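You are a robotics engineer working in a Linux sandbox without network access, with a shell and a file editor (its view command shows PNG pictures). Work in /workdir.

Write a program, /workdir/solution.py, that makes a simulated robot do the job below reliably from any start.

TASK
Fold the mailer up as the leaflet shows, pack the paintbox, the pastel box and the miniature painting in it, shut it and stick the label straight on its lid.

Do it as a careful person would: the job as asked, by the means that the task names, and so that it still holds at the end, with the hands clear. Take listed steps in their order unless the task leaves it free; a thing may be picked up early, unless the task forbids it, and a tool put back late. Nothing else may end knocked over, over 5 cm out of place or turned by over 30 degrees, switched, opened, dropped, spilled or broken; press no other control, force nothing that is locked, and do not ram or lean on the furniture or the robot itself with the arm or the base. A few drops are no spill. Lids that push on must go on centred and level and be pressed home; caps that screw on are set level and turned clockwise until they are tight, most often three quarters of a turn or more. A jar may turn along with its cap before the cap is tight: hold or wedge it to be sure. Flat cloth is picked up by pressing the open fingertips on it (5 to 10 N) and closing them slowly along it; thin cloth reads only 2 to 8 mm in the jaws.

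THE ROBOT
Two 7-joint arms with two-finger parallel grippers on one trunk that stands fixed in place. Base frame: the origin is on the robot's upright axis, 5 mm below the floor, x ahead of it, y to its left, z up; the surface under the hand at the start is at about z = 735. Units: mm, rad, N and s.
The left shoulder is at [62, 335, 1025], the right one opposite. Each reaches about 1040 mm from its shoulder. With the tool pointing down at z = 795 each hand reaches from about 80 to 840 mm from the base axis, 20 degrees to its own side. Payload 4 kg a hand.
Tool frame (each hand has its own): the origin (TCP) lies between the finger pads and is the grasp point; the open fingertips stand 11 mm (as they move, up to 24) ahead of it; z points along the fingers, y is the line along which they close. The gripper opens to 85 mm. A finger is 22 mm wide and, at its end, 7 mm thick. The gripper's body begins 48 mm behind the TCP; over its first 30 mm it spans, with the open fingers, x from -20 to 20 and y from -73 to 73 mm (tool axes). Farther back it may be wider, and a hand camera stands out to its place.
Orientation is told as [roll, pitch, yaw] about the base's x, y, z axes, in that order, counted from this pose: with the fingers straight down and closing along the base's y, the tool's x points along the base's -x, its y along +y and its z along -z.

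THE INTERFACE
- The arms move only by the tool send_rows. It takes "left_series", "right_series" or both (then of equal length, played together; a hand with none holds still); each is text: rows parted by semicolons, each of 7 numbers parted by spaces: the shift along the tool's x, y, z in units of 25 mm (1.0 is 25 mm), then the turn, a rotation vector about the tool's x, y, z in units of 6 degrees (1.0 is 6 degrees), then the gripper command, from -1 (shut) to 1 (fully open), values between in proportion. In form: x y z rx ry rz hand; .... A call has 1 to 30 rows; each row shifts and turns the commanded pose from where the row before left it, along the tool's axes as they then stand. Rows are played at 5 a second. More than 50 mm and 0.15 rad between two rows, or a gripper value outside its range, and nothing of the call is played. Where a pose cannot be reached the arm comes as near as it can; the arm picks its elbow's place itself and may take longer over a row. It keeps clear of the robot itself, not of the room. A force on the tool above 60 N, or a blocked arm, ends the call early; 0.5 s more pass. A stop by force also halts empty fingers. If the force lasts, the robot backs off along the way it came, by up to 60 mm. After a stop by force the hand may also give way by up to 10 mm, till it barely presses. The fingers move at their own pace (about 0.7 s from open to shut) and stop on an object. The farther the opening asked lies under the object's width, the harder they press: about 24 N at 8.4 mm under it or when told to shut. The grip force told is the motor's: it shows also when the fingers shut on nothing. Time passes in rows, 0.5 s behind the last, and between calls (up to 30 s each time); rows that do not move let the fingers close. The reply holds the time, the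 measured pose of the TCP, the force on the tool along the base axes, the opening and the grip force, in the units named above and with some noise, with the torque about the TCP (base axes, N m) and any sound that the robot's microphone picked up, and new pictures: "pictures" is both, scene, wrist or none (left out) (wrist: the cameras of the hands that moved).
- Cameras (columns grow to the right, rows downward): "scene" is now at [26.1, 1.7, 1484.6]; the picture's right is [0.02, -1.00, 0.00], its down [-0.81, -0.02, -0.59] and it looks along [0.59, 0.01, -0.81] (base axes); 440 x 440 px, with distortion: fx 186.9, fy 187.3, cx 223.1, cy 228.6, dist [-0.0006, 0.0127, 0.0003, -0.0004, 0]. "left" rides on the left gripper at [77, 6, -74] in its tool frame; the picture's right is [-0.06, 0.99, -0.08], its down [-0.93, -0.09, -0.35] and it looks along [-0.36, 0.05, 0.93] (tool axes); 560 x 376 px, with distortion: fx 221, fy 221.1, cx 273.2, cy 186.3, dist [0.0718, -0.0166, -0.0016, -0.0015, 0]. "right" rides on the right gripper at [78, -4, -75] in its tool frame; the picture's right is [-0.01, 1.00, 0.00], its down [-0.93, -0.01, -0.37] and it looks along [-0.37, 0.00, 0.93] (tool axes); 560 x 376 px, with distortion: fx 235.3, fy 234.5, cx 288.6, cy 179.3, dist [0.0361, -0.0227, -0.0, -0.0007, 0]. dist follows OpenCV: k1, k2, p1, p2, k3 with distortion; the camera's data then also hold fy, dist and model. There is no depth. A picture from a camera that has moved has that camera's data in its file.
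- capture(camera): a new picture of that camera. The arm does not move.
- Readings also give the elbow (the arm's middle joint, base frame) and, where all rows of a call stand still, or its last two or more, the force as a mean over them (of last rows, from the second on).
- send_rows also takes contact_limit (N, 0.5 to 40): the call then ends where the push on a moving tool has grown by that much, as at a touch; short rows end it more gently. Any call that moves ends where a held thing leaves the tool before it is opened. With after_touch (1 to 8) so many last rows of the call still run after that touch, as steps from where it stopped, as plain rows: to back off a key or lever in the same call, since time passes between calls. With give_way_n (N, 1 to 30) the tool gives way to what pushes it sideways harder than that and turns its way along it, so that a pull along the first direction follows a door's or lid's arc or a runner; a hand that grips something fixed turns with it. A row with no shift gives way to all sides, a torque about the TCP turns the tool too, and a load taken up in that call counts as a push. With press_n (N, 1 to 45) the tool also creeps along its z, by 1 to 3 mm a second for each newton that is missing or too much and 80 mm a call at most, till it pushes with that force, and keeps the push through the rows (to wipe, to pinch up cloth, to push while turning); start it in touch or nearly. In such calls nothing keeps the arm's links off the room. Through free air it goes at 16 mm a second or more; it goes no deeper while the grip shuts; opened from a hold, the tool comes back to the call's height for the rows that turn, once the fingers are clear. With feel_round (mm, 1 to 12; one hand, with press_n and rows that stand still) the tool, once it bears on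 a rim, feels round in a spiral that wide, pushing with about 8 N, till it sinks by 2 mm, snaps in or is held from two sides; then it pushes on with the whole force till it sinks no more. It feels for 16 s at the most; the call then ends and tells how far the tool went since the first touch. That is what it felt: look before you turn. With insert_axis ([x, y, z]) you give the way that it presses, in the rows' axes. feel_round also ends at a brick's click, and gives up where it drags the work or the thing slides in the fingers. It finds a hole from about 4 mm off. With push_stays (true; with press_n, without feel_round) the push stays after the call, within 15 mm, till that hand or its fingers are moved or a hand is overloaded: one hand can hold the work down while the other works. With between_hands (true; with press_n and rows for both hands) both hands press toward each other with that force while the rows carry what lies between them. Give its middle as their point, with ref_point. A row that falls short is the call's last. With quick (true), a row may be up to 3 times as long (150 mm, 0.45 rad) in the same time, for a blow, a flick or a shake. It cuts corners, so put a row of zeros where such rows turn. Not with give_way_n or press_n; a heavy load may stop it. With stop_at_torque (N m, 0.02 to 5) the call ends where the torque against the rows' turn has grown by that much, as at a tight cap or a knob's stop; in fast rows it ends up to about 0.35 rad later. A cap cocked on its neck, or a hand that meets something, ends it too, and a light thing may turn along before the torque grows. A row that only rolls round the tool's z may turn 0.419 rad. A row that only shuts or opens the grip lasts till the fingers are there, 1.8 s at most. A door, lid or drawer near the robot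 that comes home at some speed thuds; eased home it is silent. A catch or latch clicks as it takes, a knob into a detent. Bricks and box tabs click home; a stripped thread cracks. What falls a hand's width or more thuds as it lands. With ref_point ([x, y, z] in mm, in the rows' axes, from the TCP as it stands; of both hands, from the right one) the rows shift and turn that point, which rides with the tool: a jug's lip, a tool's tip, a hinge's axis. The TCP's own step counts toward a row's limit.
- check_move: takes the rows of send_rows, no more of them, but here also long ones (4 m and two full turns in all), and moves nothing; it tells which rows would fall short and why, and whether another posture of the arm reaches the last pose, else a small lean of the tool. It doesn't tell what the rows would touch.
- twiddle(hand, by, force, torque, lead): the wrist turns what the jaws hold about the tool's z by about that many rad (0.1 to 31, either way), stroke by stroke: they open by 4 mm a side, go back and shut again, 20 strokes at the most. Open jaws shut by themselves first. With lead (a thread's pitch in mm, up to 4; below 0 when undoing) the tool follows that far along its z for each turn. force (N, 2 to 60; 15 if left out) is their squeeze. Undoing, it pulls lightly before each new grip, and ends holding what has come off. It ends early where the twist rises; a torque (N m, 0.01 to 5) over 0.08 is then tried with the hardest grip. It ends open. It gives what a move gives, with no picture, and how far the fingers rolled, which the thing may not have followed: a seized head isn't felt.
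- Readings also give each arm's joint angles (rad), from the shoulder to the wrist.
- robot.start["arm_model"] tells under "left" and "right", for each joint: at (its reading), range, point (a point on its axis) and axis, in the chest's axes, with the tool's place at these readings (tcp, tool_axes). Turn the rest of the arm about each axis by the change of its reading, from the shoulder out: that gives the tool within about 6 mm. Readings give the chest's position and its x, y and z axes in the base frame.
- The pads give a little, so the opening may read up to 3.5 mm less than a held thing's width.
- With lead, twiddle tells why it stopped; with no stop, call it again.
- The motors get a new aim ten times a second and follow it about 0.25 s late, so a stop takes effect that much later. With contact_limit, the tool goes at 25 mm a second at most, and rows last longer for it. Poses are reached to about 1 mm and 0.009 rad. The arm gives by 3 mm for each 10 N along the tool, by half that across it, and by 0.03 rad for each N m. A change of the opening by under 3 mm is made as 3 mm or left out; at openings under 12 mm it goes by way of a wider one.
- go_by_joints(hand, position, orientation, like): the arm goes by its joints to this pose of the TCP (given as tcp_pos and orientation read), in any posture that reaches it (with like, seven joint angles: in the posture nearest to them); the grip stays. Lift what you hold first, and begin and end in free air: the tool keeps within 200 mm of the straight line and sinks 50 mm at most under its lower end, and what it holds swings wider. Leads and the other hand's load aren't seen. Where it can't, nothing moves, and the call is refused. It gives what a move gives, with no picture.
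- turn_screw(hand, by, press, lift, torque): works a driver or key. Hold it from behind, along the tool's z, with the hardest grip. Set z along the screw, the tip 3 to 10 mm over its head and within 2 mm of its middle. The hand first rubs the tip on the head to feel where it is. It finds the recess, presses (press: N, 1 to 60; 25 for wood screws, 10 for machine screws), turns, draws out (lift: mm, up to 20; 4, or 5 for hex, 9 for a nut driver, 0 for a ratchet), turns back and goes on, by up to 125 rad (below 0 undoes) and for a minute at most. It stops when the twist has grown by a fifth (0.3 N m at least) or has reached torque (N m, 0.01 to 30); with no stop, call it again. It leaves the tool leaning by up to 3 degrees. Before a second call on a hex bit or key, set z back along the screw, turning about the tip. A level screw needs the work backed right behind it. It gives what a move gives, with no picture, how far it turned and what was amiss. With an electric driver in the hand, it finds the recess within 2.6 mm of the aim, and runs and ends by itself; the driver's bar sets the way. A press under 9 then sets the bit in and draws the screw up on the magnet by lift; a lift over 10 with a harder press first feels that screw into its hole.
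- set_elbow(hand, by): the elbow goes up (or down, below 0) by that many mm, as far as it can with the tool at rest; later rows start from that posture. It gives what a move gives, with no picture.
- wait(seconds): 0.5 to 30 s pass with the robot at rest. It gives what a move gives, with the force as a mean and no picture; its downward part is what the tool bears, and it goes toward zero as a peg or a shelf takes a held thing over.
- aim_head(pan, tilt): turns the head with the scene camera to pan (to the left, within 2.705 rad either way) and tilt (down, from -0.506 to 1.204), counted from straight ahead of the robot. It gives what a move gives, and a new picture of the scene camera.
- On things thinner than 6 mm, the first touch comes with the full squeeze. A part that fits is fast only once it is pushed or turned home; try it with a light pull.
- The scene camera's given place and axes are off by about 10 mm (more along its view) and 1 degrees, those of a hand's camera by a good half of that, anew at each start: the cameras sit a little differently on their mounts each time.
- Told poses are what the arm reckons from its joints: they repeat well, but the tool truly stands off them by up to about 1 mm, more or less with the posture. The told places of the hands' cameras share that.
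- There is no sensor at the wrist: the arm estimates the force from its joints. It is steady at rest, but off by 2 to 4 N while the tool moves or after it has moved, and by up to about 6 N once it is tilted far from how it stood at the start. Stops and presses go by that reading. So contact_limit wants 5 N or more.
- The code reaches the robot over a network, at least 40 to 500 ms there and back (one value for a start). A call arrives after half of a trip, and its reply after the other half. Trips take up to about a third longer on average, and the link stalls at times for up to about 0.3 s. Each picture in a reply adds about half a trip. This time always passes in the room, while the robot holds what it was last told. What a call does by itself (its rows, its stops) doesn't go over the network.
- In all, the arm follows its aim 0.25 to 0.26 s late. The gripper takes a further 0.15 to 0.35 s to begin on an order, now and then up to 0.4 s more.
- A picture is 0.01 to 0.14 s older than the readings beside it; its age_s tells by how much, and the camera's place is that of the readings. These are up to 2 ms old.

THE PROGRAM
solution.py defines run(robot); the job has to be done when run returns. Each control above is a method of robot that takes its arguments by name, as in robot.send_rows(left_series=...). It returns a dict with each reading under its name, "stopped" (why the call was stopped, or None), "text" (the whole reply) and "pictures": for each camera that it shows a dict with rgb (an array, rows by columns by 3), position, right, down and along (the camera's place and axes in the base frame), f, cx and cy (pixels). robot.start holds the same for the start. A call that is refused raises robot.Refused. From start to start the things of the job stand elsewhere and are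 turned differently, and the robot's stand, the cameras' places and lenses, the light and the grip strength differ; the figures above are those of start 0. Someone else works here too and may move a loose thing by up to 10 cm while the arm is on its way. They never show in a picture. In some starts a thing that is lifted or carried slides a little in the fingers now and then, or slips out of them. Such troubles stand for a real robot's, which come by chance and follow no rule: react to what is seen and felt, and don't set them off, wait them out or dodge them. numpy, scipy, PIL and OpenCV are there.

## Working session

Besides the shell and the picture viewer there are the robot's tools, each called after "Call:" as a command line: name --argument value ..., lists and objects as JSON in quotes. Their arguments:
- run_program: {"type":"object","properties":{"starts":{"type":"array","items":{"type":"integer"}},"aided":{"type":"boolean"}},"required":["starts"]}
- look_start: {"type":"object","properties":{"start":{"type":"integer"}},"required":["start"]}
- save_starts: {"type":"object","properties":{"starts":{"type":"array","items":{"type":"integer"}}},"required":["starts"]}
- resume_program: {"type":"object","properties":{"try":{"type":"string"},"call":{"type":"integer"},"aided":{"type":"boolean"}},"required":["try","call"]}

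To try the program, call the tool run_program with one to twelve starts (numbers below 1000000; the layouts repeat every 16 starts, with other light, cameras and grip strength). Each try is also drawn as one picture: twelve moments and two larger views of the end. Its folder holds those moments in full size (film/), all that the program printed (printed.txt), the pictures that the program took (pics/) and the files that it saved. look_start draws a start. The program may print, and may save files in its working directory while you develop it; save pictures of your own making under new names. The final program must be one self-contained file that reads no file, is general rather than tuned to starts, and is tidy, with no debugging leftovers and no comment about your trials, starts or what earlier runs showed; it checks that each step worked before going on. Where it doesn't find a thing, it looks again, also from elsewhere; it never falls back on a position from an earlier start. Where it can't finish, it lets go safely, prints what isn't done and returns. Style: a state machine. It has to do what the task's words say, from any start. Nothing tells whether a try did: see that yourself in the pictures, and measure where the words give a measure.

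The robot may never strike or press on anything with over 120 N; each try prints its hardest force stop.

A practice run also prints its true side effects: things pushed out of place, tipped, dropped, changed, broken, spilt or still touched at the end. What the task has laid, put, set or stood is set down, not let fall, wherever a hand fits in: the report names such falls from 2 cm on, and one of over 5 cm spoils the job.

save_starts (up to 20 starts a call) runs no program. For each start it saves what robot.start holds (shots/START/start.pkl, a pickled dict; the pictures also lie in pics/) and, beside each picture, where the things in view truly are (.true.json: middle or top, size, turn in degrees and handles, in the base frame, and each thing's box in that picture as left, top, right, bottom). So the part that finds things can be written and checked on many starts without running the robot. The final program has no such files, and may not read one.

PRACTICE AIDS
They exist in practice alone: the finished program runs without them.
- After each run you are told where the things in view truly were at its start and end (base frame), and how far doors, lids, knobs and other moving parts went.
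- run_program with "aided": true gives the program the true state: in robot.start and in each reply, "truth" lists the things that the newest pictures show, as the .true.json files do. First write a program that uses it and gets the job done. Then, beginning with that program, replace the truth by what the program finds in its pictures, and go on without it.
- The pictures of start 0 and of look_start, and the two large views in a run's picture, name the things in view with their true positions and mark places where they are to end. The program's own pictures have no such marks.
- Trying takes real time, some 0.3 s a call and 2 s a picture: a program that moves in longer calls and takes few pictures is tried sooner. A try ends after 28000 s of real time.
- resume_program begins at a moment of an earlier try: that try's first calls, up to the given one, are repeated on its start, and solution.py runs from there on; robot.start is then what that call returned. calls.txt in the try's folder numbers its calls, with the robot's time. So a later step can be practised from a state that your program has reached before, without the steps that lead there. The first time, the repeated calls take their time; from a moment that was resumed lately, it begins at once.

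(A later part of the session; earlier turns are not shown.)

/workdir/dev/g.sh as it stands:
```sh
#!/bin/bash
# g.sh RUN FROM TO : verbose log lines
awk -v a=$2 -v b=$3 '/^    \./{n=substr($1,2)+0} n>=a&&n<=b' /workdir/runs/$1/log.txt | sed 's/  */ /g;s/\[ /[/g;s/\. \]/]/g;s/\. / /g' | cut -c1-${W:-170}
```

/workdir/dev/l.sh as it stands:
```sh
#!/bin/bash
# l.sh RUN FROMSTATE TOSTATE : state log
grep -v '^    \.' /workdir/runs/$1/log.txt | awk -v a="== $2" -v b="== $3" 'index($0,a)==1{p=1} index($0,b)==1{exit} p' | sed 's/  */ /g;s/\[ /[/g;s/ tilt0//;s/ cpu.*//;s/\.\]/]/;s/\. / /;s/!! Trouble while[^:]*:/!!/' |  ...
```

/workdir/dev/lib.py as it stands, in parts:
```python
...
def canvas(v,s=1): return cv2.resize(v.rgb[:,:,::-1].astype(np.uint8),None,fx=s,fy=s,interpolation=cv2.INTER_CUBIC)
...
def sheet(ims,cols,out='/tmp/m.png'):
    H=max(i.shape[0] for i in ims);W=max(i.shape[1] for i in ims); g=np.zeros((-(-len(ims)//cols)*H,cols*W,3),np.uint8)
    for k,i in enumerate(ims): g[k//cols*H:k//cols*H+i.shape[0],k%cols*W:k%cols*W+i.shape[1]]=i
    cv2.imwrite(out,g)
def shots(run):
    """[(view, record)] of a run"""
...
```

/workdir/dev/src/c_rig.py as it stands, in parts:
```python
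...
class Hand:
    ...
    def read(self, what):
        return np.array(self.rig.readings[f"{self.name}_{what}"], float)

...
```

```bash
cd /workdir && sed -n 363,507p dev/src/j_job.py; echo ......; sed -n 583,601p dev/src/j_job.py;  echo ......; sed -n 661,813p dev/src/j_job.py
```

```text
    def make_room(self):
        floor = self.floor_in_use()
        for side in list(self.carried):
            self.put_aside(side, floor)
        for name in USUAL_HALF:
            if clearance(floor, 0, [self.items[name].block()]).min() < 35:
                self.put_aside(self.pick(name, tool_axes(-Z, X)), floor)

    def straying(self):
        """How far the mailer lies from the place for this stage; under 1 it is there."""
        frame, goal = self.mailer.frame, self.places[self.stage].frame
        return max(length(goal.o - frame.o) / 9, abs(wrapped(goal.yaw - frame.yaw)) / 3)

    def align(self, stage, tolerance=1):
        """Slide the mailer to the place for a stage, a stroke at a time."""
        self.stage, goal = stage, self.places[stage].frame
        slide = self.tow if self.locked_creases else self.drag_by_flaps if self.mailer.angles else self.drag_blank
        for _ in range(9):
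            self.inspect(LEFT if self.locked_creases else self.free_side())
            if self.straying() < tolerance:
                return
            start = self.mailer.frame
            swing = abs(wrapped(goal.yaw - start.yaw))
            stroke = swing / np.ceil(swing / 62 + 1e-6) + 1
            way = sliding_way(start, goal, STAGES[stage], self.table, self.fixtures())
            way = list(takewhile(lambda frame: abs(wrapped(frame.yaw - start.yaw)) < stroke, way))
            slide(way)
            self.mailer = self.mailer._replace(frame=way[-1])
        raise Trouble("the mailer does not slide to where it is needed")

    def drag_blank(self, way):
        """Drag the flat blank by the two opposite spots that suit the arms best."""
        def paths_for(spots):
            return {hand: hand.easiest([[dragging(frame.point(spots[side]), frame.point(spots[-side]), hand.arm.shoulder,
                                                  side * heading + wrapped(frame.yaw - middle_yaw)) for frame in way]
                                        for heading in (30, 90, -30)], self.fixtures()) for side, hand in self.hands.items()}

        middle_yaw = way[0].yaw + wrapped(way[-1].yaw - way[0].yaw) / 2
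        across = unit(np.cross(way[0].o + way[-1].o, Z)) @ turn(Z, middle_yaw)
        pairs = sorted(zip(DRAGGING_SPOTS, np.roll(DRAGGING_SPOTS, 4, 0)), key=lambda pair: unit(pair[1] - pair[0]) @ across)
        self.drag(max((paths_for(dict(zip(SIDES, pair))) for pair in pairs[:2]),
                      key=lambda paths: min(hand.merit(path, self.fixtures()) for hand, path in paths.items())))

    def drag_by_flaps(self, way):
        self.drag({hand: [frame.pose(flap_dragging(side)) for frame in way] for side, hand in self.hands.items()})

    def drag(self, paths):
        """Take the mailer along under two fingertips."""
        for hand in sorted(paths, key=lambda hand: length(hand.pose.p - self.mailer.frame.o)):
            self.withdraw(hand.side)
            hand.reach([paths[hand][0].raised(70), *paths[hand]], self.blocks(), other_stays=False)
        self.holds = dict.fromkeys(SIDES, "working")
        self.rig.play({hand: [path[0].raised(5)] for hand, path in paths.items()})
        pressed = {hand: hand.pressing(path, -18 * Z) for hand, path in paths.items()}
        self.rig.play({hand: path[:1] for hand, path in pressed.items()}, stride=4, settle=1)
        self.rig.play(pressed, stride=15, settle=2)
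        self.rig.play({hand: [hand.pose.opened(0), hand.pose.opened(0).raised(8)] for hand in paths}, stride=6)
        for side in SIDES:
            self.withdraw(side)

    def tow(self, way):
        """Take the mailer along by its right wall."""
        hand, start = self.hands[RIGHT], way[0].inverse()
        self.stand_aside(LEFT)
        towing = [start.times(frame).pose(deep_hold(RIGHT)) for frame in way]
        self.hold(RIGHT, deep_hold(RIGHT), 0, [*towing, towing[-1].raised(-20)])
        hand.move([frame.times(start).pose(hand.aim) for frame in way], stride=15, settle=1)

    # ---- handling the goods

    def pick(self, name, R, onward=lambda side: []):
        """Take up an item with the tool's axes as given in its frame, or half a turn from that; returns the side."""
        item = self.measure_item(name)
        side, width = self.nearer_side(item.frame.o), 2 * item.half[1]
        hand = self.hands[side]
        grips = [item.frame.pose(tip_at((0, 0, 6), turn(Z, yaw) @ R, width)).opened(min(width + 24, 85)) for yaw in (0, 180)]
        grips.sort(key=lambda grip: -grip.R[:, 0] @ hand.aim.R[:, 0])
        path = hand.easiest([[grip.raised(90), grip, grip.raised(105), *onward(side)] for grip in grips], self.fixtures())
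        grip = path[1]
        hand.reach(path if hand.best_ease(path, []) > 0.2 else path[:2], self.blocks())
        self.holds[side] = "gripping"
        hand.move([grip.raised(22)], settle=2)
        require(agreement([self.view(hand.name)], item, tolerance=8) > 0.4, f"the {name} has moved")
        hand.move([grip], stride=5, contact_limit=10)
        require(hand.clasp(width + 9, width - 15), f"the fingers did not get hold of the {name}")
        del self.holds[side], self.items[name]
        hand.load = np.array([(*(item.frame.point((x, 0, 18)) - grip.p) @ grip.R, 30) for x in vec(-1, 0, 1) * (item.half[0] - 18)])
        self.carried[side] = name, item, hand.aim
        hand.move([hand.aim.raised(105)], stride=20)
        self.check_load(side)
        return side

    def check_load(self, side):
        require(not self.hands[side].is_empty, f"the {self.carried[side][0]} slipped out of the fingers")

    def set_down(self, side, pose, spread):
        """Lower what a hand carries until it rests, at about a pose, and let go of it; returns how much higher it rests."""
        hand = self.hands[side]
        hand.move([pose.raised(9)], stride=20, settle=1)
        self.check_load(side)
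        rest = hand.feel(-Z, 65)
        del self.carried[side]
        hand.load, self.holds[side] = NO_LOAD, "working"
        hand.move([rest])
        hand.grip(hand.pose.g + spread)
        return rest.p[2] - pose.p[2]

    def put_aside(self, side, floor):
        hand, (name, item, grip) = self.hands[side], self.carried[side]
        others = self.fixtures() + [other.block() for other in self.items.values()]
        parked = free_spot(item, floor, self.table, others, hand.arm.shoulder)
        pose = grip.moved(parked.frame.o - item.frame.o)
        hand.reach([pose.raised(90), pose], self.blocks())
        self.set_down(side, pose, 22)
        self.items[name] = parked
        self.withdraw(side)

    def pack(self, name):
        """Lay an item on the stack in the middle of the mailer, unless it has slipped into it already."""
        def way_in(side):
            return self.mailer.frame.path(packing(side, name == PAINTBOX, self.stack_height))

        for side in list(self.holds):
            self.inspect(side)
        if name in self.items:
            try:
                self.pick(name, turn(Y, 0 if name == PAINTBOX else 12) @ tool_axes(-Z, X), way_in)
            except Missing:
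                require(shows_in_mailer(name, self.inspect(self.free_side())[-1], self.mailer), f"the {name} is nowhere to be seen")
                del self.items[name]
                self.stack_height += ITEM_HEIGHT
        for side in list(self.carried):
            hand = self.hands[side]
            path = [pose.opened(hand.aim.g) for pose in way_in(side)]
            self.stand_aside(-side)
            hand.reach(path, self.blocks())
            hand.move(path[1:-1], stride=20)
            self.stack_height += self.set_down(side, path[-1], 8)
            hand.move([pose.opened(hand.aim.g) for pose in path[-2::-1]], stride=25)
            del self.holds[side]
        self.inspect(self.free_side())
        self.stack_height += ITEM_HEIGHT

    # ---- folding

......
    def steady_for(self, side):
        """Hold the mailer with the other hand for work on a side, and look at it."""
        if side == RIGHT:
            self.pin(LEFT, base_pin(LEFT), 35)
        else:
            self.hold(RIGHT, deep_hold(RIGHT), 28)
        self.inspect(side)

    def overfold(self, side, crease, pose_at, utmost):
        """Push a small flap far round with the fingertips and keep it there, so that it springs back to about square."""
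        folding = overfolding(pose_at, self.mailer.angle(crease), utmost)
        self.approach(side, folding)
        self.expect({crease: 90})
        self.follow(side, folding, stride=10, settle=1)
        self.rig.wait(10)
        self.follow(side, [*sweep(pose_at, utmost, 72, 15), pose_at(72).moved(side * 65, 0, 20)], stride=20)
        del self.holds[side]
        self.inspect(side)

......
    def crease_wing(self, which):
        side = which * self.places[CLOSING].side
        self.hold(-side, light_hold(-side), 8)
        self.inspect(side)
        self.overfold(side, (WING, side), partial(wing_folding, side, self.mailer.angles), 164)
        require(self.mailer.angle((WING, side)) > 86, "the wing still stands out")

    def crease_tuck(self):
        side = self.places[CLOSING].side
        self.hold(-side, light_hold(-side), 8)
        self.inspect(side)
        hand, pose_at = self.hands[side], partial(tuck_gripping, side, self.mailer.angles)
        folding = sweep(pose_at, self.mailer.angle(TUCK), 90)
        self.approach(side, [folding[0].opened(50).backed(110), *folding])
        self.expect({TUCK: 52})
        self.holds[side] = "gripping"
        self.follow(side, [folding[0].opened(50)], settle=1)
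        hand.grip(0)
        self.follow(side, folding, settle=1)
        self.rig.wait(8)
        self.follow(side, sweep(pose_at, 90, 60))
        hand.grip(30)
        self.follow(side, [pose_at(60).opened(30).backed(90)])
        del self.holds[side]
        self.inspect(side)
        require(self.mailer.angle(TUCK) > 40, "the tuck flap still stands up")

    def lid_angle(self):
        return self.mailer.angle(BACK) + self.mailer.angle(LID) - 91

    def is_shut(self, views):
        return self.lid_angle() > 80 and agreement(views, self.mailer) > 0.68

    def shut(self):
        """Bring the lid down with its tuck flap held in, until the flap is behind the front wall, and press it home."""
        def clasping(lid, tuck, gap=0):
            return lid_clasping(side, {**TRAY, BACK: 91, LID: lid, TUCK: tuck}, gap)

        def pushing(lid, tilt=5, opening=80):
            return lid_pushing(side, {**TRAY, BACK: 91, LID: lid}, tilt, opening)

        side = self.places[CLOSING].side
        hand = self.hands[side]
        self.stand_aside(-side)
        self.inspect(side)
        lid = self.lid_angle()
        tucking = sweep(lambda tuck: clasping(lid, tuck, ramp(tuck, (52, 30), (100, 15))), self.mailer.angle(TUCK), 110)
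        lowering = sweep(lambda angle: clasping(angle, ramp(angle, (0, 110), (40, 119))), lid, 63, 4)
        pressing = [pushing(63, 25, 62), pushing(63, 15), *sweep(pushing, 65, 89, 5)] if lid < 62 else sweep(pushing, lid - 5, 89, 5)
        way = [*tucking, *lowering, *pressing] if lid < 62 else pressing
        self.approach(side, [way[0].moved(side * 30, 0, 60), *way])
        self.expect({BACK: 90, LID: 90, TUCK: 90})
        self.follow(side, [way[0].raised(25)], settle=1)
        if lid < 62:
            self.follow(side, tucking, stride=6, settle=1)
            self.follow(side, lowering[:1], stride=3, settle=2)
            self.follow(side, lowering, settle=1)
        self.follow(side, pressing, stride=5, settle=1)
        hand.move([hand.aim.moved(hand.lead(-15 * Z))], stride=2, settle=2)
        self.rig.wait(10)
        hand.move([hand.aim.raised(40)], stride=5)
        require(self.is_shut(self.inspect(side)), "the lid is not down")
        self.locked_creases.update([TUCK, (WING, RIGHT), (WING, LEFT)])

    # ---- labelling

    def measure_label(self):
        for _ in range(3):
            side = self.nearer_side(self.label.frame.o)
            self.stand_aside(-side)
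            views = [self.look(side, self.label.frame.point((x, -60, 220)), self.label.frame.o) for x in (-80, 80)]
            found = fit_level(views, self.label, (8, 8, 4, 2), (14, 7, 4, 2.5))
            if agreement(views, found) > 0.5:
                self.label = found
                return
            self.stand_aside(side)
            self.label = find_label(self.view("scene"), self.mailer, self.table)
        raise Trouble("the label is not on its feeder")

    def label_paths(self, side, skew):
        """The way to the label's corner, the peeling, the carrying and the lowering over the lid."""
        pinch, laying = label_pinching(side, skew), self.mailer.frame.pose(label_laying(side, skew))
        peeling = sweep(lambda angle: pinch.swung(-16 * Y, turn(X, -angle)), 0, 30)
        peeling = self.label.frame.path([*peeling, peeling[-1].raised(60)])
        carrying = [pose.raised(self.table.frame.o[2] + 190 - pose.p[2]) for pose in (peeling[-1], laying)]
        return self.label.frame.path([pinch.opened(20).backed(50), pinch.opened(20)]), peeling, carrying, [laying]

    def peel(self):
        def merit(grip):
            side, skew = grip
            path = sum(self.label_paths(side, skew), [])
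            to_mailer = clearance(*swept_balls(path[:2]), self.mailer.blocks()).min()
            to_feeder = clearance(*swept_balls([path[-1].backed(40)]), self.label.feeder()[:1]).min()
            return min(self.hands[side].merit(path, self.table.fixtures()), to_mailer / 30, to_feeder / 30) - ((skew - 60) / 45) ** 2

        self.measure_label()
        self.label_grip = side, _ = max(product(SIDES, (45, 60, 75, 83)), key=merit)
        hand, paths = self.hands[side], self.label_paths(*self.label_grip)
        self.stand_aside(-side)
        hand.reach(sum(paths, []), self.blocks())
        self.holds[side] = "gripping"
        hand.move(paths[0], stride=10, settle=1)
        hand.grip(0)
        hand.move(paths[1], stride=2, swing=0.05)
        require(not hand.is_empty, "the fingers did not get hold of the label")
        del self.holds[side]
        hand.load = np.array([(0, 0, 60, 60)])

    def lay(self):
        """Carry the label over, and lower it until its far edge lies on the lid."""
        hand, (*_, carrying, (laying,)) = self.hands[self.label_grip[0]], self.label_paths(*self.label_grip)
        hand.move([hand.aim.raised(carrying[0].p[2] - hand.aim.p[2])], stride=25)
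        hand.reach([carrying[1], laying], self.blocks())
        hand.move([laying.raised(35)], stride=15)
        hand.move([laying], stride=4, settle=2)
        require(not hand.is_empty, "the label has slipped out of the fingers")

    def tack(self):
        side = self.label_grip[0]
        hand, tacking = self.hands[side], label_dabbing(-side, -side * 30, 33)
        self.approach(-side, [tacking.moved(-side * 40, 0, 75), tacking])
        self.dab(-side, tacking)
        if len(hand.load):
            hand.load = NO_LOAD
            hand.grip(12)
            hand.move([hand.aim.moved(self.mailer.frame.R @ vec(side * 12, -27, 6))], stride=3)
            hand.move([hand.aim.backed(25).raised(25)])
        self.stand_aside(side)

    def dab(self, side, pose):
        hand = self.hands[side]
        self.follow(side, [pose.raised(20)])
        self.follow(side, [pose], stride=6)
        hand.move([hand.aim.moved(hand.lead(-9 * Z))], stride=3, settle=2)

    def smooth(self):
        side = -self.label_grip[0]
        dabs = [label_dabbing(side, side * x, y) for y, x in product((32, 0, -32), (33, 0, -33))]
        self.approach(side, [pose.raised(24) for pose in dabs])
        for pose in dabs:
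            self.dab(side, pose)
            self.follow(side, [pose.raised(20)])
        views = self.inspect(side)
        require(self.is_shut(views), "the lid has come up")
        require(max(printed_share(view, self.mailer.frame.point(LABEL_PLACE)) for view in views) > 0.06, "the label is not on the lid")

    def finish(self):
        for side in SIDES:
            self.stand_aside(side)


def run(robot):
    Job(robot).run()
```

```bash
cd /workdir && W=200 dev/g.sh 067_start118 868 892; W=200 dev/l.sh 067_start110 SHUT PEEL; ls runs/067_start118 runs/067_start118/film
```

```text
 .868 t1616 w look:1788
 I a0.92 #869 [530 32.] -72.8 err[-0.6 0.1 0] -0.2 tilt0 BW=90 FW=89(90) L=-2(-0) LLW=93(95) RLW=93(92) TF=52(52) min[1 -1 12] y-90 t0 pas[0 0 28] y89 t0 pai[-1 -8 44] y180 t0
 .870 t1619 g reach:1717 l[44.4 219.7 456.3] F[1 0 -5] g30.0 s0.99
 .871 t1622 g reach:1717 l[149.4 188.9 550] F[1 1 -5] g30.0 s1.09
 .872 t1627 g reach:1717 l[-69.9 55 253.4] F[0 0 0] g30.0 s0.16
 .873 t1628 s reach:1717 l[-70.3 57.5 259] F[0 0 1] g68.8 s0.14
 .874 t1630 s follow:1725 l[-39.1 56.8 224.4] F[0 -1 0] g68.8 s0.19
 .875 t1633 s follow:1725 l[-39.7 43.9 159.8] F[0 -2 4] g62.8 s0.40
 .876 t1635 s follow:1725 l[-39.6 37.6 162.8] F[-1 -1 3] g47.6 s0.40
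 .877 t1639 s follow:1725 l[-39.9 -20.8 88.5] F[0 1 0] g53.2 s0.61
 .878 t1643 s follow:1725 l[-39.4 -49.3 72.5] F[-2 -1 4] g81.6 s0.81
 .879 t1645 s shut:2267 l[-39.3 -48.1 70] F[0 1 11] g82.8 s0.79
 .880 t1656 w shut:2268
 .881 t1658 s shut:2269 l[-42.3 -52.4 101.6] F[0 -1 -3] g80.8 s0.82
 .882 t1659 s withdraw:1731 l[-42.4 -52.4 101.2] F[0 -1 -3] g80.8 s0.82
 .883 t1660 s withdraw:1734 l[-42.1 -59.2 171.5] F[-1 -1 -2] g80.8 s0.89
 .884 t1663 s reach:1717 l[-198.8 13.7 189.7] F[0 1 -4] g80.8 s0.35
 .885 t1664 w look:1788
 .887 t1666 s reach:1717 l[-150.3 -44.5 261] F[1 0 -4] g80.8 s0.25
 .888 t1667 w look:1788
 I a0.90 #889 [524 32.] -71.6 err[0.3 0.1 0] -0.4 tilt0 BW=91(91) FW=90(91) L=54(54) LLW=92(94) RLW=93 TF=57(58) min[0 -1 12] y-90 t0 pas[0 0 28] y89 t0 pai[-1 -8 44] y180 t0
!! Trouble while shutting the lid: the lid is not down
 .890 t1675 g stand_aside:1741 l[-458.6 46.1 229.8] F[1 -2 -3] g80.8 s0.55
 .891 t1678 g stand_aside:1741 l[-716.8 -135.1 327.3] F[0 -1 -2] g80.8 s0.70
 .892 t1680 g reach:1717 l[-436.6 56.6 182.5] F[0 -1 -4] g80.8 s0.54
== SHUT #818 t1536
 I a0.89 #830 [496 26] -81.5  BW=90 FW=90(90) LLW=92(93) RLW=94(92) TF=52(51) min[-2 -3 11] y90 t0 pas[0 -1 26] y90 t0 pai[-2 -8 41] y180 t0
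 I a0.90 #851 [492 26] -80.9  BW=91(91) FW=90(89) L=89(91) LLW=92(93) RLW=94 TF=90(88) min[-1 -2 11] y90 t0 pas[0 -1 26] y90 t0 pai[-2 -7 41] y180 t0
runs/067_start118:
calls.txt
data.txt
film
film.png
log.txt
pics
printed.txt
shots.txt
solution.py

runs/067_start118/film:
00_0s.png
01_43s.png
02_112s.png
03_188s.png
04_294s.png
05_459s.png
06_703s.png
07_874s.png
08_1077s.png
09_1332s.png
10_1762s.png
11_2020s.png
```

```bash
cd /workdir && for d in runs/066_* runs/067_*; do r=${d##*/}; echo "## $r"; W=130 dev/l.sh $r SHUT PEEL | sed -n 2,3p | sed 's/min\[.*pai/pai/'; done; cat dev/src/z_dev.py
```

```text
## 066_start100
 I a0.88 #811 [513 58] -74.7  BW=90 FW=89(89) L=-2(-0) LLW=92(92) RLW=94(92) TF=53(52) pai
 I a0.83 #832 [511 58] -74.2  BW=91(91) FW=90(89) L=89(91) LLW=92(92) RLW=94 TF=90(88) min[0 -1 12] y90 t0 pas[-2 1 27] y-91 t0 pa
## 066_start101
 I a0.77 #769 [529 1] -73.6  BW=91 FW=90(89) L=-3(-0) LLW=91(94) RLW=95(92) TF=54(52) min[-2 -4 11] y90 t0 pas[-1 -4 27] y90 t0 pa
 I a0.85 #790 [526 2] -73.2  BW=91(91) FW=90(89) L=93(91) LLW=78(94) RLW=95 TF=90(88) pai
## 066_start102
 I a0.75 #948 [531 150] -74.6  BW=89(89) FW=89 LLW=91(92) RLW=92(89) TF=53(53) pai[-2 -
 I a0.58 #967 [526 150] -74.1  BW=91(91) FW=91(91) L=89(54) LLW=91(92) RLW=92 TF=45(60) min[-2 -3 11] y-90 t0 pas[-2 -1 27] y90 t0
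## 066_start87
 I a0.84 #866 [510 64] -73.6  BW=91 FW=90(90) L=-2(0) LLW=92(93) RLW=94(91) TF=53(52) min[1 -1 11] y-90 t0 pas[-1 -6 27] y90 t0 pa
 I a0.84 #887 [507 65] -72.8  BW=91(91) FW=90(89) L=90(91) LLW=92(93) RLW=94 TF=90(88) min[0 -1 11] y-90 t0 pas[-2 -5 27] y90 t0 p
## 066_start88
 I a0.82 #929 [510 60] -74.2  BW=89(89) FW=90(90) LLW=92(93) RLW=93(92) TF=52(52) pas[1 -1 12] y-90 t0 pai[2 -10 28] y-180 t0
 I a0.90 #950 [507 60] -73.8  BW=91(91) FW=90(89) L=90(91) LLW=92(93) RLW=93(91) TF=90(88) pas[0 -1 12] y-90 t0 pai[1 -9 28] y180 
## 066_start90
 I a0.87 #895 [510 55] -74.6  BW=89 FW=90(89) LLW=92(93) RLW=93(92) TF=52(52) pai[-1 -9 41
 I a0.86 #916 [506 56] -74.3  BW=91(91) FW=90(89) L=90(91) LLW=92(93) RLW=93 TF=90(88) min[-1 -3 11] y90 t0 pas[-1 -3 26] y90 t0 p
## 066_start91
 I a0.87 #890 [510 93] -73.1  BW=90(89) FW=89 LLW=92(92) RLW=92(91) TF=52(51) pai[1 -9 43
 I a0.93 #911 [507 93] -72.3  BW=91(91) FW=91(89) L=94(91) LLW=78(92) RLW=92 TF=90(88) min[-1 -3 11] y-90 t0 pas[-1 -2 27] y89 t0 
## 066_start93
 I a0.81 #835 [509 59] -74.3  BW=90 FW=89(89) LLW=92(94) RLW=94(92) TF=52(52) pai[0 -8 
 I a0.84 #856 [506 58] -73.9  BW=91(91) FW=90(89) L=89(91) LLW=92(94) RLW=94 TF=90(88) min[-2 -2 11] y-90 t0 pas[-3 -1 27] y-90 t0
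## 066_start94
 I a0.86 #877 [491 38] -81.8  BW=90 FW=90(90) L=-2(-0) LLW=92(93) RLW=94(92) TF=53(52) min[0 -2 12] y-90 t0 pas[1 -2 27] y90 t0 pa
 I a0.86 #898 [487 39] -81.0  BW=91(91) FW=91(91) L=55(54) LLW=92(93) RLW=94 TF=56(57) min[-2 -1 12] y-90 t0 pas[-1 -1 27] y89 t0 
## 066_start96
 I a0.82 #815 [473 30] -82.1  BW=90(89) FW=89 L=-2(-0) LLW=89(91) RLW=93(91) TF=52(51) min[1 -3 11] y-90 t0 pas[1 -2 26] y90 t0 pa
 I a0.83 #836 [471 30] -81.7  BW=91(91) FW=90(89) L=90(91) LLW=89(91) RLW=93 TF=90(88) min[0 -3 11] y-90 t0 pas[-1 -2 26] y90 t0 p
## 066_start98
 I a0.86 #1062 [522 190] -73.5  BW=89(89) FW=90 LLW=91(92) RLW=92(90) TF=52(51) pai[0 -7 4
 I a0.91 #1083 [520 191] -72.5  BW=91(91) FW=90(89) L=91(91) LLW=91(92) RLW=92 TF=84(88) min[1 -3 12] y89 t0 pas[2 -3 29] y89 t0 p
## 066_start99
 I a0.89 #859 [510 58] -73.8  BW=89 FW=90(89) LLW=92(93) RLW=92(92) TF=52(52) pai[-1 -8
 I a0.91 #880 [508 58] -73.3  BW=91(91) FW=90(89) L=95(91) LLW=78(93) RLW=92 TF=90(88) min[-1 -2 10] y-90 t0 pas[-3 -1 26] y-91 t0
## 067_start104
## 067_start105
## 067_start107
 I a0.81 #951 [466 -1] -81.7  BW=91 FW=89(89) L=-3(-0) LLW=92(94) RLW=94(92) TF=53(51) min[0 -2 12] y-90 t0 pas[0 -1 28] y90 t0 pa
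 I a0.56 #973 [459 1] -80.3  BW=91(91) FW=91(91) L=96(54) LLW=79(94) RLW=94 TF=40(58) min[-1 -2 12] y-90 t0 pas[-1 -1 28] y90 t0 p
## 067_start108
 I a0.90 #836 [472 31] -83.2  BW=90(89) FW=89 LLW=93(94) RLW=94(92) TF=52(51) pai[-1 -9 4
 # 845 ['stopped in row 15 (left hand): the held thing left the tool; the commanded pose is now the measured one']
## 067_start109
 I a0.87 #812 [507 27] -73.9  BW=90 FW=89(89) LLW=94(96) RLW=94(93) TF=52(51) pai[-2 -9 
 I a0.61 #833 [502 27] -72.7  BW=91(91) FW=91(91) L=89(54) LLW=94(96) RLW=94 TF=51(58) min[-1 -3 11] y-89 t0 pas[-2 0 27] y-90 t0 
## 067_start110
 I a0.89 #830 [496 26] -81.5  BW=90 FW=90(90) LLW=92(93) RLW=94(92) TF=52(51) pai[-2 -8 4
 I a0.90 #851 [492 26] -80.9  BW=91(91) FW=90(89) L=89(91) LLW=92(93) RLW=94 TF=90(88) min[-1 -2 11] y90 t0 pas[0 -1 26] y90 t0 pa
## 067_start111
## 067_start112
 I a0.84 #868 [469 30] -81.7  BW=90(89) FW=90 L=-2(-0) LLW=91(92) RLW=94(92) TF=52(52) pai
 I a0.59 #889 [462 31] -80.4  BW=91(91) FW=98(91) L=89(54) LLW=91(92) RLW=94 TF=7(58) pai
## 067_start113
 I a0.69 #893 [474 33] -81.5  BW=87(89) FW=89 L=3(-1) LLW=92(93) RLW=93(92) TF=52(53) min[-1 -2 11] y90 t0 pas[-3 -7 26] y89 t0 pa
 I a0.84 #937 [466 34] -80.5  BW=91(91) FW=92(91) L=55(54) LLW=92(93) RLW=93(92) TF=60(60) min[-1 0 11] y90 t0 pas[-3 -7 26] y90 t
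## 067_start114
## 067_start117
 I a0.89 #798 [528 29] -73.8  BW=89 FW=90(90) LLW=93(94) RLW=94(93) TF=52(51) pai[0 -9 43
 I a0.56 #819 [522 28] -72.5  BW=91(91) FW=98(91) L=91(54) LLW=93(94) RLW=94 TF=0(59) min[-2 -2 11] y91 t0 pas[-2 -1 27] y-90 t0 p
## 067_start118
 I a0.92 #869 [530 32] -72.8  BW=90 FW=89(90) L=-2(-0) LLW=93(95) RLW=93(92) TF=52(52) pai
 I a0.90 #889 [524 32] -71.6  BW=91(91) FW=90(91) L=54(54) LLW=92(94) RLW=93 TF=57(58) pai


# DEV
import sys as _sys, time as _time, traceback as _tb
array = np.array
_LOG = open('log.txt', 'w'); _DATA = open('data.txt', 'w'); _SHOTS = open('shots.txt', 'w')
np.set_printoptions(precision=1, suppress=True, linewidth=250); inf = np.inf
def _repr(x):
    with np.printoptions(precision=12, threshold=10**6, linewidth=10**6): return ' '.join(repr(x).split())
def log(*a): print(*a, file=_LOG, flush=True)
def _short(n): return ''.join(w[0] for w in n.split()[1:]).upper()
def _mine(k):
    if isinstance(k, str): return _short('m ' + k)
    return NAMES[k[1]][0].upper() + (k[2][0].upper() + 'E' if k[0] == EAR else 'LW' if k[0] == WING else _short('m ' + k[0]))
class _Spy:
    def __init__(s, robot):
        s.robot, s.Refused, s.start, s.n, s.job, s.t0, s.truth, s.t = robot, robot.Refused, dict(robot.start), 0, None, _time.time(), {}, 0
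    def __getattr__(s, name):
        def call(**k):
            try: r = getattr(s.robot, name)(**k)
            except s.Refused as e: log('   refused', name, e); raise
            s.n += 1; s.t = r.get('t', s.t)
            extra = [l for l in r['text'].split('\n') if not l.startswith(('t:', 'left_', 'right_', 'chest', 'head', 'taken', 'stops so')) and 'joints allow' not in l]
            if extra: log('   #', s.n, extra)
            if name == 'capture':
                s.truth = {t['name']: t for t in r.get('truth', [])}
                print(_repr(dict(n=s.n, camera=k['camera'], truth=s.truth, **s.snapshot())), file=_SHOTS, flush=True)
            elif _VERBOSE and s.job and getattr(s.job, 'mailer', None):
                j = s.job; j.rig.readings.update(r); f = j.mailer.frame; fr = _sys._getframe(); who = []
                while fr:
                    if isinstance(fr.f_locals.get('self'), Job): who.append('%s:%d' % (fr.f_code.co_name, fr.f_lineno))
                    fr = fr.f_back
                log('    .%d t%.0f %s %s' % (s.n, s.t, name[0], (who + ['-'])[0]), *['%s%s F%s g%.1f s%.2f' % (h.name[0], f.local(h.pose.tip), (h.read('force') @ f.R).round().astype(int), h.pose.g, h.arm.slack(h.joints)) for h in j.hands.values() if h.name + '_series' in k or k.get('hand') == h.name])
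            return r
        return call
    def snapshot(s):
        j = s.job
        return dict(job={k: v for k, v in j.__dict__.items() if k not in ('rig', 'hands')}, aims={k: (h.aim, h.load.tolist()) for k, h in j.hands.items()},
                    readings={k: v for k, v in j.rig.readings.items() if k.startswith(('left_', 'right_', 'chest', 'arm_model'))})
    def compare(s, tag=''):
        m = s.job.mailer; T = s.truth; true = {_short(n): v['now'] for n, v in T.items() if 'now' in v}; mine = {_mine(k): v for k, v in m.angles.items()}
        t = ' '.join('%s=%.0f%s' % (k, mine.get(k, 0), '(%.0f)' % true[k] if k in true else '') for k in sorted({*true, *mine}) if (abs(mine.get(k, 0)) > 1.5 or abs(true.get(k, 0)) > 1.5) and k not in map(_mine, s.job.locked_creases))
        e = 'err%s %.1f tilt%d' % (m.frame.local(vec(*T['mailer']['centre'])) - Z * 1.5, wrapped(T['mailer']['yaw'] - m.frame.yaw), T['mailer']['tilt']) if 'mailer' in T else ''
        t += ''.join(' %s%s y%.0f t%d' % (k[:3], m.frame.local(vec(*T[k]['centre'])).round().astype(int), wrapped(T[k]['yaw'] - m.frame.yaw), T[k]['tilt']) for k in (*USUAL_HALF, 'label') if k in T and length(m.frame.local(vec(*T[k]['centre']))) < 130)
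        log('  ', tag, '#%d' % s.n, m.frame.o[:2].round(), '%.1f' % m.frame.yaw, e, t)
def print(*a, **k):
    import builtins
    if 'file' in k: builtins.print(*a, **k)
    else: log('!!', ' '.join(map(str, a))[:200])
class _Stop(Exception): pass
_UNTIL = None; _TRUE = False; _FROM = None
def _main(job, saved):
    step, inspect = job.step, job.inspect; skip = [_FROM or saved and saved['state']]
    def step2(state):
        if skip[0] and state.name != skip[0]: return
        skip[0] = None
        print(_repr(dict(n=spy.n, state=state.name, **spy.snapshot())), file=_DATA, flush=True)
        log('==', state.name, '#%d t%.0f cpu%.0f' % (spy.n, spy.t, _time.process_time()))
        if state.name == _UNTIL: raise _Stop
        step(state)
        if state.name == 'PLAN': log('  ', *['%.2f %s %.0f s%d' % (p.merit, p.frame.o, p.frame.yaw, p.side) for p in job.places])
    def inspect2(*a, **k):
        inspect(*a, **k); spy.compare('I a%.2f' % agreement(spy.views, job.mailer)); T = spy.truth
        if _TRUE and 'mailer' in T:
            true = {_short(n): v['now'] for n, v in T.items() if 'now' in v}
            job.mailer = Mailer(level_frame(*T['mailer']['centre'][:2], job.mailer.frame.o[2], T['mailer']['yaw']), {**job.mailer.angles, **{k: true[_mine(k)] for k in PANELS if _mine(k) in true}})
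        return spy.views
    mv = job.mailer_views
    def mv2(*a, **k): spy.views = mv(*a, **k); return spy.views
    Job.step, Job.inspect, Job.mailer_views = staticmethod(step2), staticmethod(inspect2), staticmethod(mv2)
    try: job.run()
    except _Stop: pass
def run(robot):
    global spy
    spy = _Spy(robot); saved = eval(_SAVED)
    if saved: spy.start = {**saved['readings'], **{k: v for k, v in spy.start.items() if k != 'arm_model'}}; spy.n = saved['n']
    job = spy.job = Job(spy)
    if saved:
        job.__dict__.update(saved['job'])
        for k, (aim, load) in saved['aims'].items(): job.hands[k].aim, job.hands[k].load = aim, np.array(load).reshape(-1, 4)
    try: _main(job, saved)
    except Exception: log(_tb.format_exc())
    log('end #%d t%.0f real %.0f..%.0f cpu %.0f' % (spy.n, spy.t, spy.t0 % 1e5, _time.time() % 1e5, _time.process_time()))
```

```bash
cd /workdir && ls runs/067_start118/pics | tail -60 | head -30; cat dev/lib.py | head -120
```

```text
794_left.json
794_left.png
797_left.json
797_left.png
801_left.json
801_left.png
826_left.json
826_left.png
834_left.json
834_left.png
841_right.json
841_right.png
845_right.json
845_right.png
856_right.json
856_right.png
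859_right.json
859_right.png
874_left.json
874_left.png
877_left.json
877_left.png
889_left.json
889_left.png
894_left.json
894_left.png
898_left.json
898_left.png
901_left.json
901_left.png
# dev helper: loads the modules into one namespace
import glob,json,pickle,sys,time,numpy as np,cv2
for _f in sorted(glob.glob('/workdir/dev/src/[a-y]_*.py')): exec(compile(open(_f).read(),_f,'exec'))
np.set_printoptions(precision=1,suppress=True,linewidth=200,legacy="1.25")
class _S:
    class Refused(Exception): pass
    def __init__(s,n): s.start=pickle.load(open(f'/workdir/shots/{n}/start.pkl','rb'))
def shot(n):
    rig=Rig(_S(n)); c,r=(np.concatenate(p) for p in zip(*(h.balls() for h in rig.hands.values())))
    T={t['name']:t for k in ('left','right','scene') for t in json.load(open(f'/workdir/shots/{n}/pics/000_{k}.true.json'))['things']}
    return rig,{k:View(p,np.zeros(7),c,r) for k,p in rig.robot.start['pictures'].items()},T
def canvas(v,s=1): return cv2.resize(v.rgb[:,:,::-1].astype(np.uint8),None,fx=s,fy=s,interpolation=cv2.INTER_CUBIC)
def dots(im,v,P,col,s=1,r=0):
    for u in (v.project(P)+.5)*s-.5:
        if u[0]>=0: cv2.circle(im,(int(round(u[0])),int(round(u[1]))),r,col,-1)
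def wire(im,v,b,col,s=1):
    C=np.array(list(product(*zip(b.low,b.high))),float)
    for i in range(8):
        for k in (1,2,4):
            if not i&k: dots(im,v,b.frame.point(np.linspace(C[i],C[i|k],40)),col,s)
def sheet(ims,cols,out='/tmp/m.png'):
    H=max(i.shape[0] for i in ims);W=max(i.shape[1] for i in ims); g=np.zeros((-(-len(ims)//cols)*H,cols*W,3),np.uint8)
    for k,i in enumerate(ims): g[k//cols*H:k//cols*H+i.shape[0],k%cols*W:k%cols*W+i.shape[1]]=i
    cv2.imwrite(out,g)
def shots(run):
    """[(view, record)] of a run"""
    d=glob.glob(f'/workdir/runs/{run}*')[0]; recs=[eval(l,{**globals(),'array':np.array,'inf':np.inf}) for l in open(d+'/shots.txt')]
    files=sorted(glob.glob(d+'/pics/*.png'),key=lambda f:int(f.split('/')[-1].split('_')[0])); files=[f for f in files if '/000_' not in f]; out=[]
    for r in recs[::-1]:
        while r['camera'] not in files[-1].split('/')[-1]: files.pop()
        f=files.pop(); p=json.load(open(f[:-4]+'.json')); p['rgb']=cv2.imread(f)[:,:,::-1]
        class R: start=r['readings']
        rig=Rig(R); r['file']=f; r['rig']=rig
        out.append((View(p,np.r_[r["job"]["mounts"][r["camera"]],0][:7],*(np.concatenate(q) for q in zip(*(h.balls() for h in rig.hands.values())))),r))
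    return out[::-1]
def _short(n): return ''.join(w[0] for w in n.split()[1:]).upper()
def mine(k):
    if isinstance(k, str): return _short('m ' + k)
    return NAMES[k[1]][0].upper() + (k[2][0].upper() + 'E' if k[0] == EAR else 'LW' if k[0] == WING else _short('m ' + k[0]))
def inspections(run):
    """[(n, views, guess job, true mailer)]; angles not in view are taken from the nearest earlier/later record"""
    S=shots(run); ns={int(l.split('#')[1].split()[0]) for l in open(glob.glob(f'/workdir/runs/{run}*')[0]+'/log.txt') if l.startswith('   I a')}; out=[]
    for i,(v,r) in enumerate(S):
        if r['n'] in ns:
            k=i
            while S[k-1][1]['n'] not in ns and S[k-1][1]['camera']==r['camera'] and i-k<NV-1: k-=1
            g=r['job']['mailer']; T={}
            for _,q in S[k:i+1]: T.update(q['truth'])
            T.setdefault('mailer',dict(centre=g.frame.o,yaw=g.frame.yaw))
            A={_short(n):t['now'] for n,t in T.items() if 'now' in t}
            out.append((r['n'],[a for a,_ in S[k:i+1]],r['job'],Mailer(level_frame(*T['mailer']['centre'][:2],g.frame.o[2],T['mailer']['yaw']),{c:A[mine(c)] for c in PANELS if mine(c) in A})))
    return out
NV=2
def overlay(v,m,s=2,pad=25):
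    im=canvas(v,s); e=Edges(v,m,2.5); P=m.marks(v.eye)[0]; dots(im,v,P[e.sought],(0,0,255),s,1); dots(im,v,P[e.found[abs(e.misses(m))<1.3]],(0,200,0),s,1)
    U=v.project(P); a=np.maximum(U.min(0)-pad,0).astype(int)*s; b=(U.max(0)+pad).astype(int)*s
    return im[a[1]:b[1],a[0]:b[0]]
def job_at(run,n):
    """a Job in the state of a capture or state start (no robot)"""
    d=glob.glob(f'/workdir/runs/{run}*')[0]
    r=[eval(l,{**globals(),'array':np.array,'inf':np.inf}) for f in ('/data.txt','/shots.txt') for l in open(d+f) if l.startswith("{'n': %d,"%n)][0]
    class R: start=r['readings']
    j=Job(R); j.__dict__.update(r['job'])
    for k,(aim,load) in r['aims'].items(): j.hands[k].aim,j.hands[k].load=aim,np.array(load).reshape(-1,4)
    return j
def why(j,side,path):
    h=j.hands[side]; a=h.around(j.blocks()); rows=filled_in(path)
    P,e=h.arm.options(rows,h.joints,a)
    print('n',len(P),'ease %.2f'%e.max(initial=-9),'noarm %.2f'%h.arm.ease(P,rows,Surroundings(a.blocks)).max(),'bare %.2f'%h.arm.ease(P,rows,Surroundings(h.body)).max(),'gap0',a.gaps(*swept_balls(path[:1])).min().round(),'now',a.gaps(*h.balls()).min().round(),
      'routes',[Router(h.arm,h.tool_balls(),a,h.joints,P[k]).search() is not None for k in np.argsort(-e)[:3]])
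    return P,e
```

```bash
cd /workdir && cat > /tmp/a.py <<'E'
exec(open('/workdir/dev/lib.py').read())
ims=[]
for run,ns in (('067_start118',(866,869,886,889)),):
    for v,r in shots(run):
        if r['n'] in ns: ims.append(canvas(v,1))
sheet(ims,2)
E
python3 /tmp/a.py; for r in 067_start110:831:842 066_start93:836:847 066_start94:878:889 067_start109:813:824; do IFS=: read a b c <<<$r; echo "## $a"; dev/g.sh $a $b $c | grep -v reach; done
```

```text
## 067_start110
 .832 t1567 s follow:1725 l[-40.1 54.3 225.5] F[2 1 2] g69.2 s0.15
 .833 t1571 s follow:1725 l[-40.7 42.3 159.8] F[-1 -1 5] g63.6 s0.34
 .834 t1572 s follow:1725 l[-41 35.2 162] F[-1 -1 4] g47.6 s0.34
 .835 t1577 s follow:1725 l[-40.5 -20.8 89.2] F[-1 0 5] g52.1 s0.42
 .836 t1581 s follow:1725 l[-40.6 -51 71.4] F[0 2 3] g80.1 s0.49
 .837 t1583 s shut:2267 l[-41.5 -50.9 65.8] F[1 1 8] g80.9 s0.51
 .838 t1593 w shut:2268
 .839 t1596 s shut:2269 l[-42.7 -53.4 102.4] F[0 2 2] g79.5 s0.45
 .840 t1597 s withdraw:1731 l[-44.3 -54.6 102.4] F[0 1 1] g79.5 s0.45
 .841 t1598 s withdraw:1734 l[-44 -60.6 172.7] F[0 0 1] g79.5 s0.33
## 066_start93
 .841 t1665 s follow:1697 l[-40.4 56.3 224.4] F[0 1 0] g68.9 s0.26
 .842 t1670 s follow:1697 l[-39.4 44.1 159.4] F[0 0 3] g62.5 s0.44
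 .843 t1671 s follow:1697 l[-39.5 37.2 162.5] F[2 1 3] g48.0 s0.45
 .844 t1676 s follow:1697 l[-39.9 -26.2 89.6] F[3 2 4] g54.8 s0.50
 .845 t1680 s follow:1697 l[-39.2 -50.1 71] F[3 1 3] g80.3 s0.70
 .846 t1682 s shut:2241 l[-41.1 -51.2 66.1] F[3 1 8] g81.2 s0.68
 .847 t1692 w shut:2242
## 066_start94
 .883 t1746 s follow:1697 l[-39.6 57.5 224.2] F[-2 2 0] g68.8 s0.21
 .884 t1750 s follow:1697 l[-38.9 44.4 160.4] F[1 0 4] g62.7 s0.41
 .885 t1752 s follow:1697 l[-39.3 37.8 162.9] F[0 0 3] g47.9 s0.42
 .886 t1756 s follow:1697 l[-39.5 -26.1 90] F[0 2 2] g54.3 s0.44
 .887 t1760 s follow:1697 l[-38.6 -48.9 73] F[-1 2 6] g80.9 s0.68
 .888 t1763 s shut:2241 l[-38.5 -48.3 70.4] F[1 5 13] g82.8 s0.66
 .889 t1773 w shut:2242
## 067_start109
 .818 t1583 s follow:1725 l[-39.4 57.1 224.3] F[-3 -1 0] g68.8 s0.25
 .819 t1588 s follow:1725 l[-39.8 44.3 160.2] F[-3 -3 3] g62.5 s0.44
 .820 t1589 s follow:1725 l[-40.1 37.3 161.6] F[-2 -2 3] g47.5 s0.45
 .821 t1594 s follow:1725 l[-40 -20 88.7] F[-1 -1 4] g53.6 s0.57
 .822 t1598 s follow:1725 l[-38.9 -49.3 73.1] F[-3 -2 5] g80.5 s0.76
 .823 t1600 s shut:2267 l[-38.6 -48.1 70.4] F[0 0 12] g82.4 s0.75
 .824 t1611 w shut:2268
```

View /tmp/m.png

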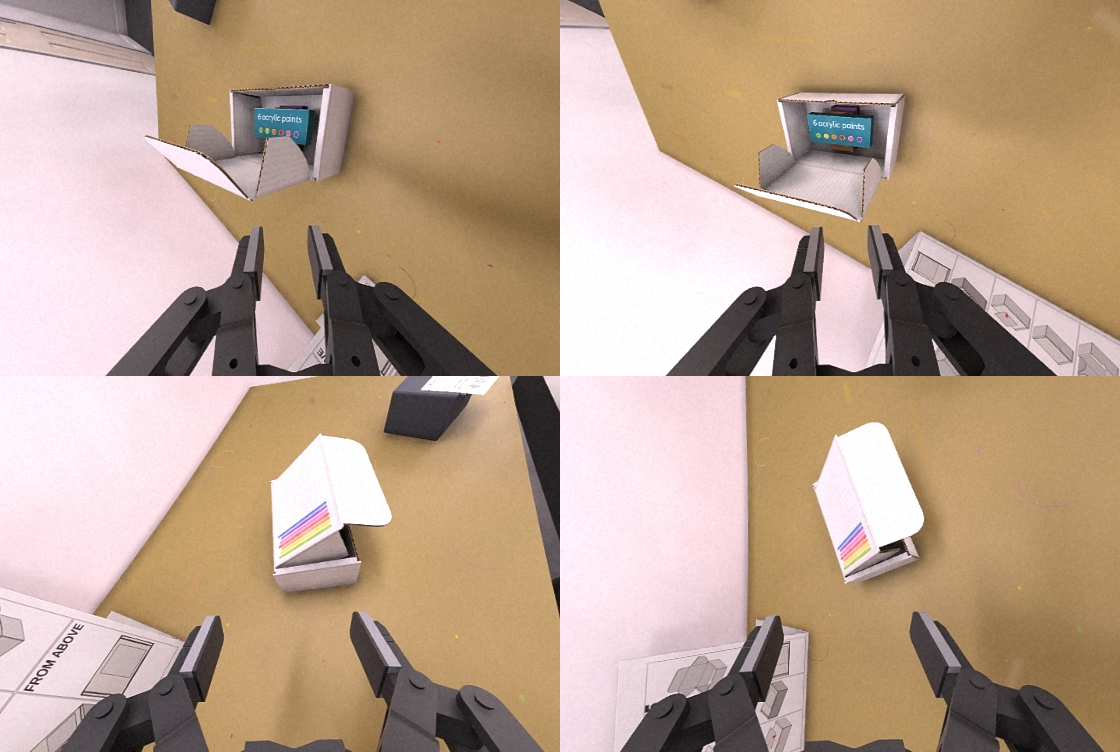

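```bash
cd /workdir && ls runs | sed -n '38,62p' | tr '\n' ' '; echo; ls runs/045*; tail -45 runs/045*/calls.txt | cut -c1-110; cat runs/045*/log.txt | cut -c1-220 | head -60
```

```text
039_start15 040_start15 041_start15 042_start15 043_start15 044_start15 045_start15 046_start15 047_start15 048_start15 049_start15 050_start15 051_start15 052_start15 055_start16 055_start17 055_start18 055_start19 055_start20 055_start21 055_start22 055_start23 055_start24 055_start25 055_start26 
calls.txt
data.txt
film
film.png
log.txt
pics
printed.txt
solution.py
286 560.8 s capture
287 571.6 s wait
288 574.5 s send_rows
289 574.8 s capture
290 579.0 s send_rows
291 579.3 s capture
292 581.7 s send_rows
293 582.0 s capture
294 584.6 s send_rows
295 584.9 s capture
296 588.9 s send_rows
297 589.1 s capture
298 598.0 s wait
299 599.9 s send_rows
300 601.9 s send_rows
301 603.2 s send_rows
302 603.4 s capture
303 604.5 s send_rows
304 606.4 s send_rows
305 608.3 s send_rows
306 608.6 s capture
307 612.5 s send_rows
308 617.2 s send_rows
309 617.4 s capture
310 621.6 s send_rows
311 621.9 s capture
312 623.8 s send_rows
313 624.0 s capture
314 626.5 s send_rows
315 626.7 s capture
316 629.2 s send_rows
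317 629.4 s capture
318 631.9 s send_rows
319 632.1 s capture
320 634.2 s send_rows
321 634.4 s capture
322 637.1 s send_rows
323 637.3 s capture
324 639.6 s send_rows
325 639.8 s capture
326 650.6 s wait
327 654.2 s send_rows
328 654.4 s capture
329 675.3 s wait
330 675.5 s capture
lid25 #315 t626 l tip[-39.    1.4 136.4] err[ 0.9 -0.7  0.8] F[0.4 1.6 0.5] g54.3
     BW=91.1 FW=89.4 LFE=89.5 LIW=87.5 LLW=92.2 LOW=89.6 LWT=91.9 L=23.0 RLW=92.8 RWT=92.7 TF=109.7 | [ 0 -2  2] -86 0
lid50 #317 t629 l tip[-38.6 -21.3 106.8] err[ 1.4 -1.4  0.1] F[ 0.1 -1.6  2.9] g54.7
     BW=91.1 FW=89.4 LFE=89.5 LIW=87.5 LLW=92.2 LOW=89.6 LWT=91.9 L=48.2 RLW=92.8 RWT=92.7 TF=111.1 | [ 0 -3  2] -86 0
lid63 #319 t632 l tip[-38.7 -27.   88. ] err[ 1.3 -1.2 -0.7] F[ 0.5 -2.3  3.2] g54.7
     BW=91.1 FW=89.4 LFE=89.5 LIW=87.5 LLW=92.2 LOW=89.6 LWT=91.9 L=62.8 RLW=92.8 RWT=92.7 TF=107.9 | [0 0 2] -86 0
open #321 t634 l tip[-37.9 -43.8  98.6] err[ 2.1 -0.3  1.6] F[-0.9 -0.5  2.9] g81.3
     BW=91.1 FW=88.8 LFE=89.5 LIW=87.5 LLW=92.2 LOW=89.6 LWT=91.9 L=61.1 RLW=92.8 RWT=92.7 TF=105.8 | [ 0 -1  2] -85 0
down #323 t637 l tip[-38.1 -51.   70.6] err[ 1.9 -1.2  0.5] F[ 0.8 -0.3  2.6] g80.9
     BW=91.1 FW=89.3 LFE=89.5 LIW=87.5 LLW=92.2 LOW=89.6 LWT=91.9 L=87.3 RFE=89.5 RLW=92.8 TF=92.3 | [ 0 -1  2] -85 0
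press #325 t640 l tip[-38.8 -51.8  65.6] err[2.8 0.1 2.7] F[1.7 0.4 6. ] g82.5
     BW=91.1 FW=89.3 LFE=89.5 LIW=87.5 LLW=92.2 LOW=89.6 LWT=91.9 L=91.3 RFE=89.5 RLW=92.8 TF=88.3 | [ 0 -1  2] -85 0
up #328 t654 l tip[-39.7 -53.5 121.8] err[ 1.9 -1.4 -0.3] F[-1.3 -0.7 -1.8] g80.6
     BW=91.1 FW=89.3 LFE=89.5 LIW=87.5 LLW=92.2 LOW=89.6 LWT=91.9 L=91.3 RLW=92.8 RWT=92.7 TF=88.3 | [-1 -1  2] -85 0
end #330 t675 l tip[-39.7 -53.5 121.7] err[ 1.9 -1.4 -0.4] F[-1.2 -0.8 -1.9] g80.6 r tip[230.  -40.5 119.6] err[-0.1 -0.5 -0.4] F[ 0.3  0.9 -1. ] g85.1
     BW=91.1 FW=89.3 LFE=89.5 LIW=87.5 LLW=92.2 LOW=89.6 LWT=91.9 L=91.3 RLW=92.8 RWT=92.7 TF=88.3 | [-1 -1  2] -85 0
```

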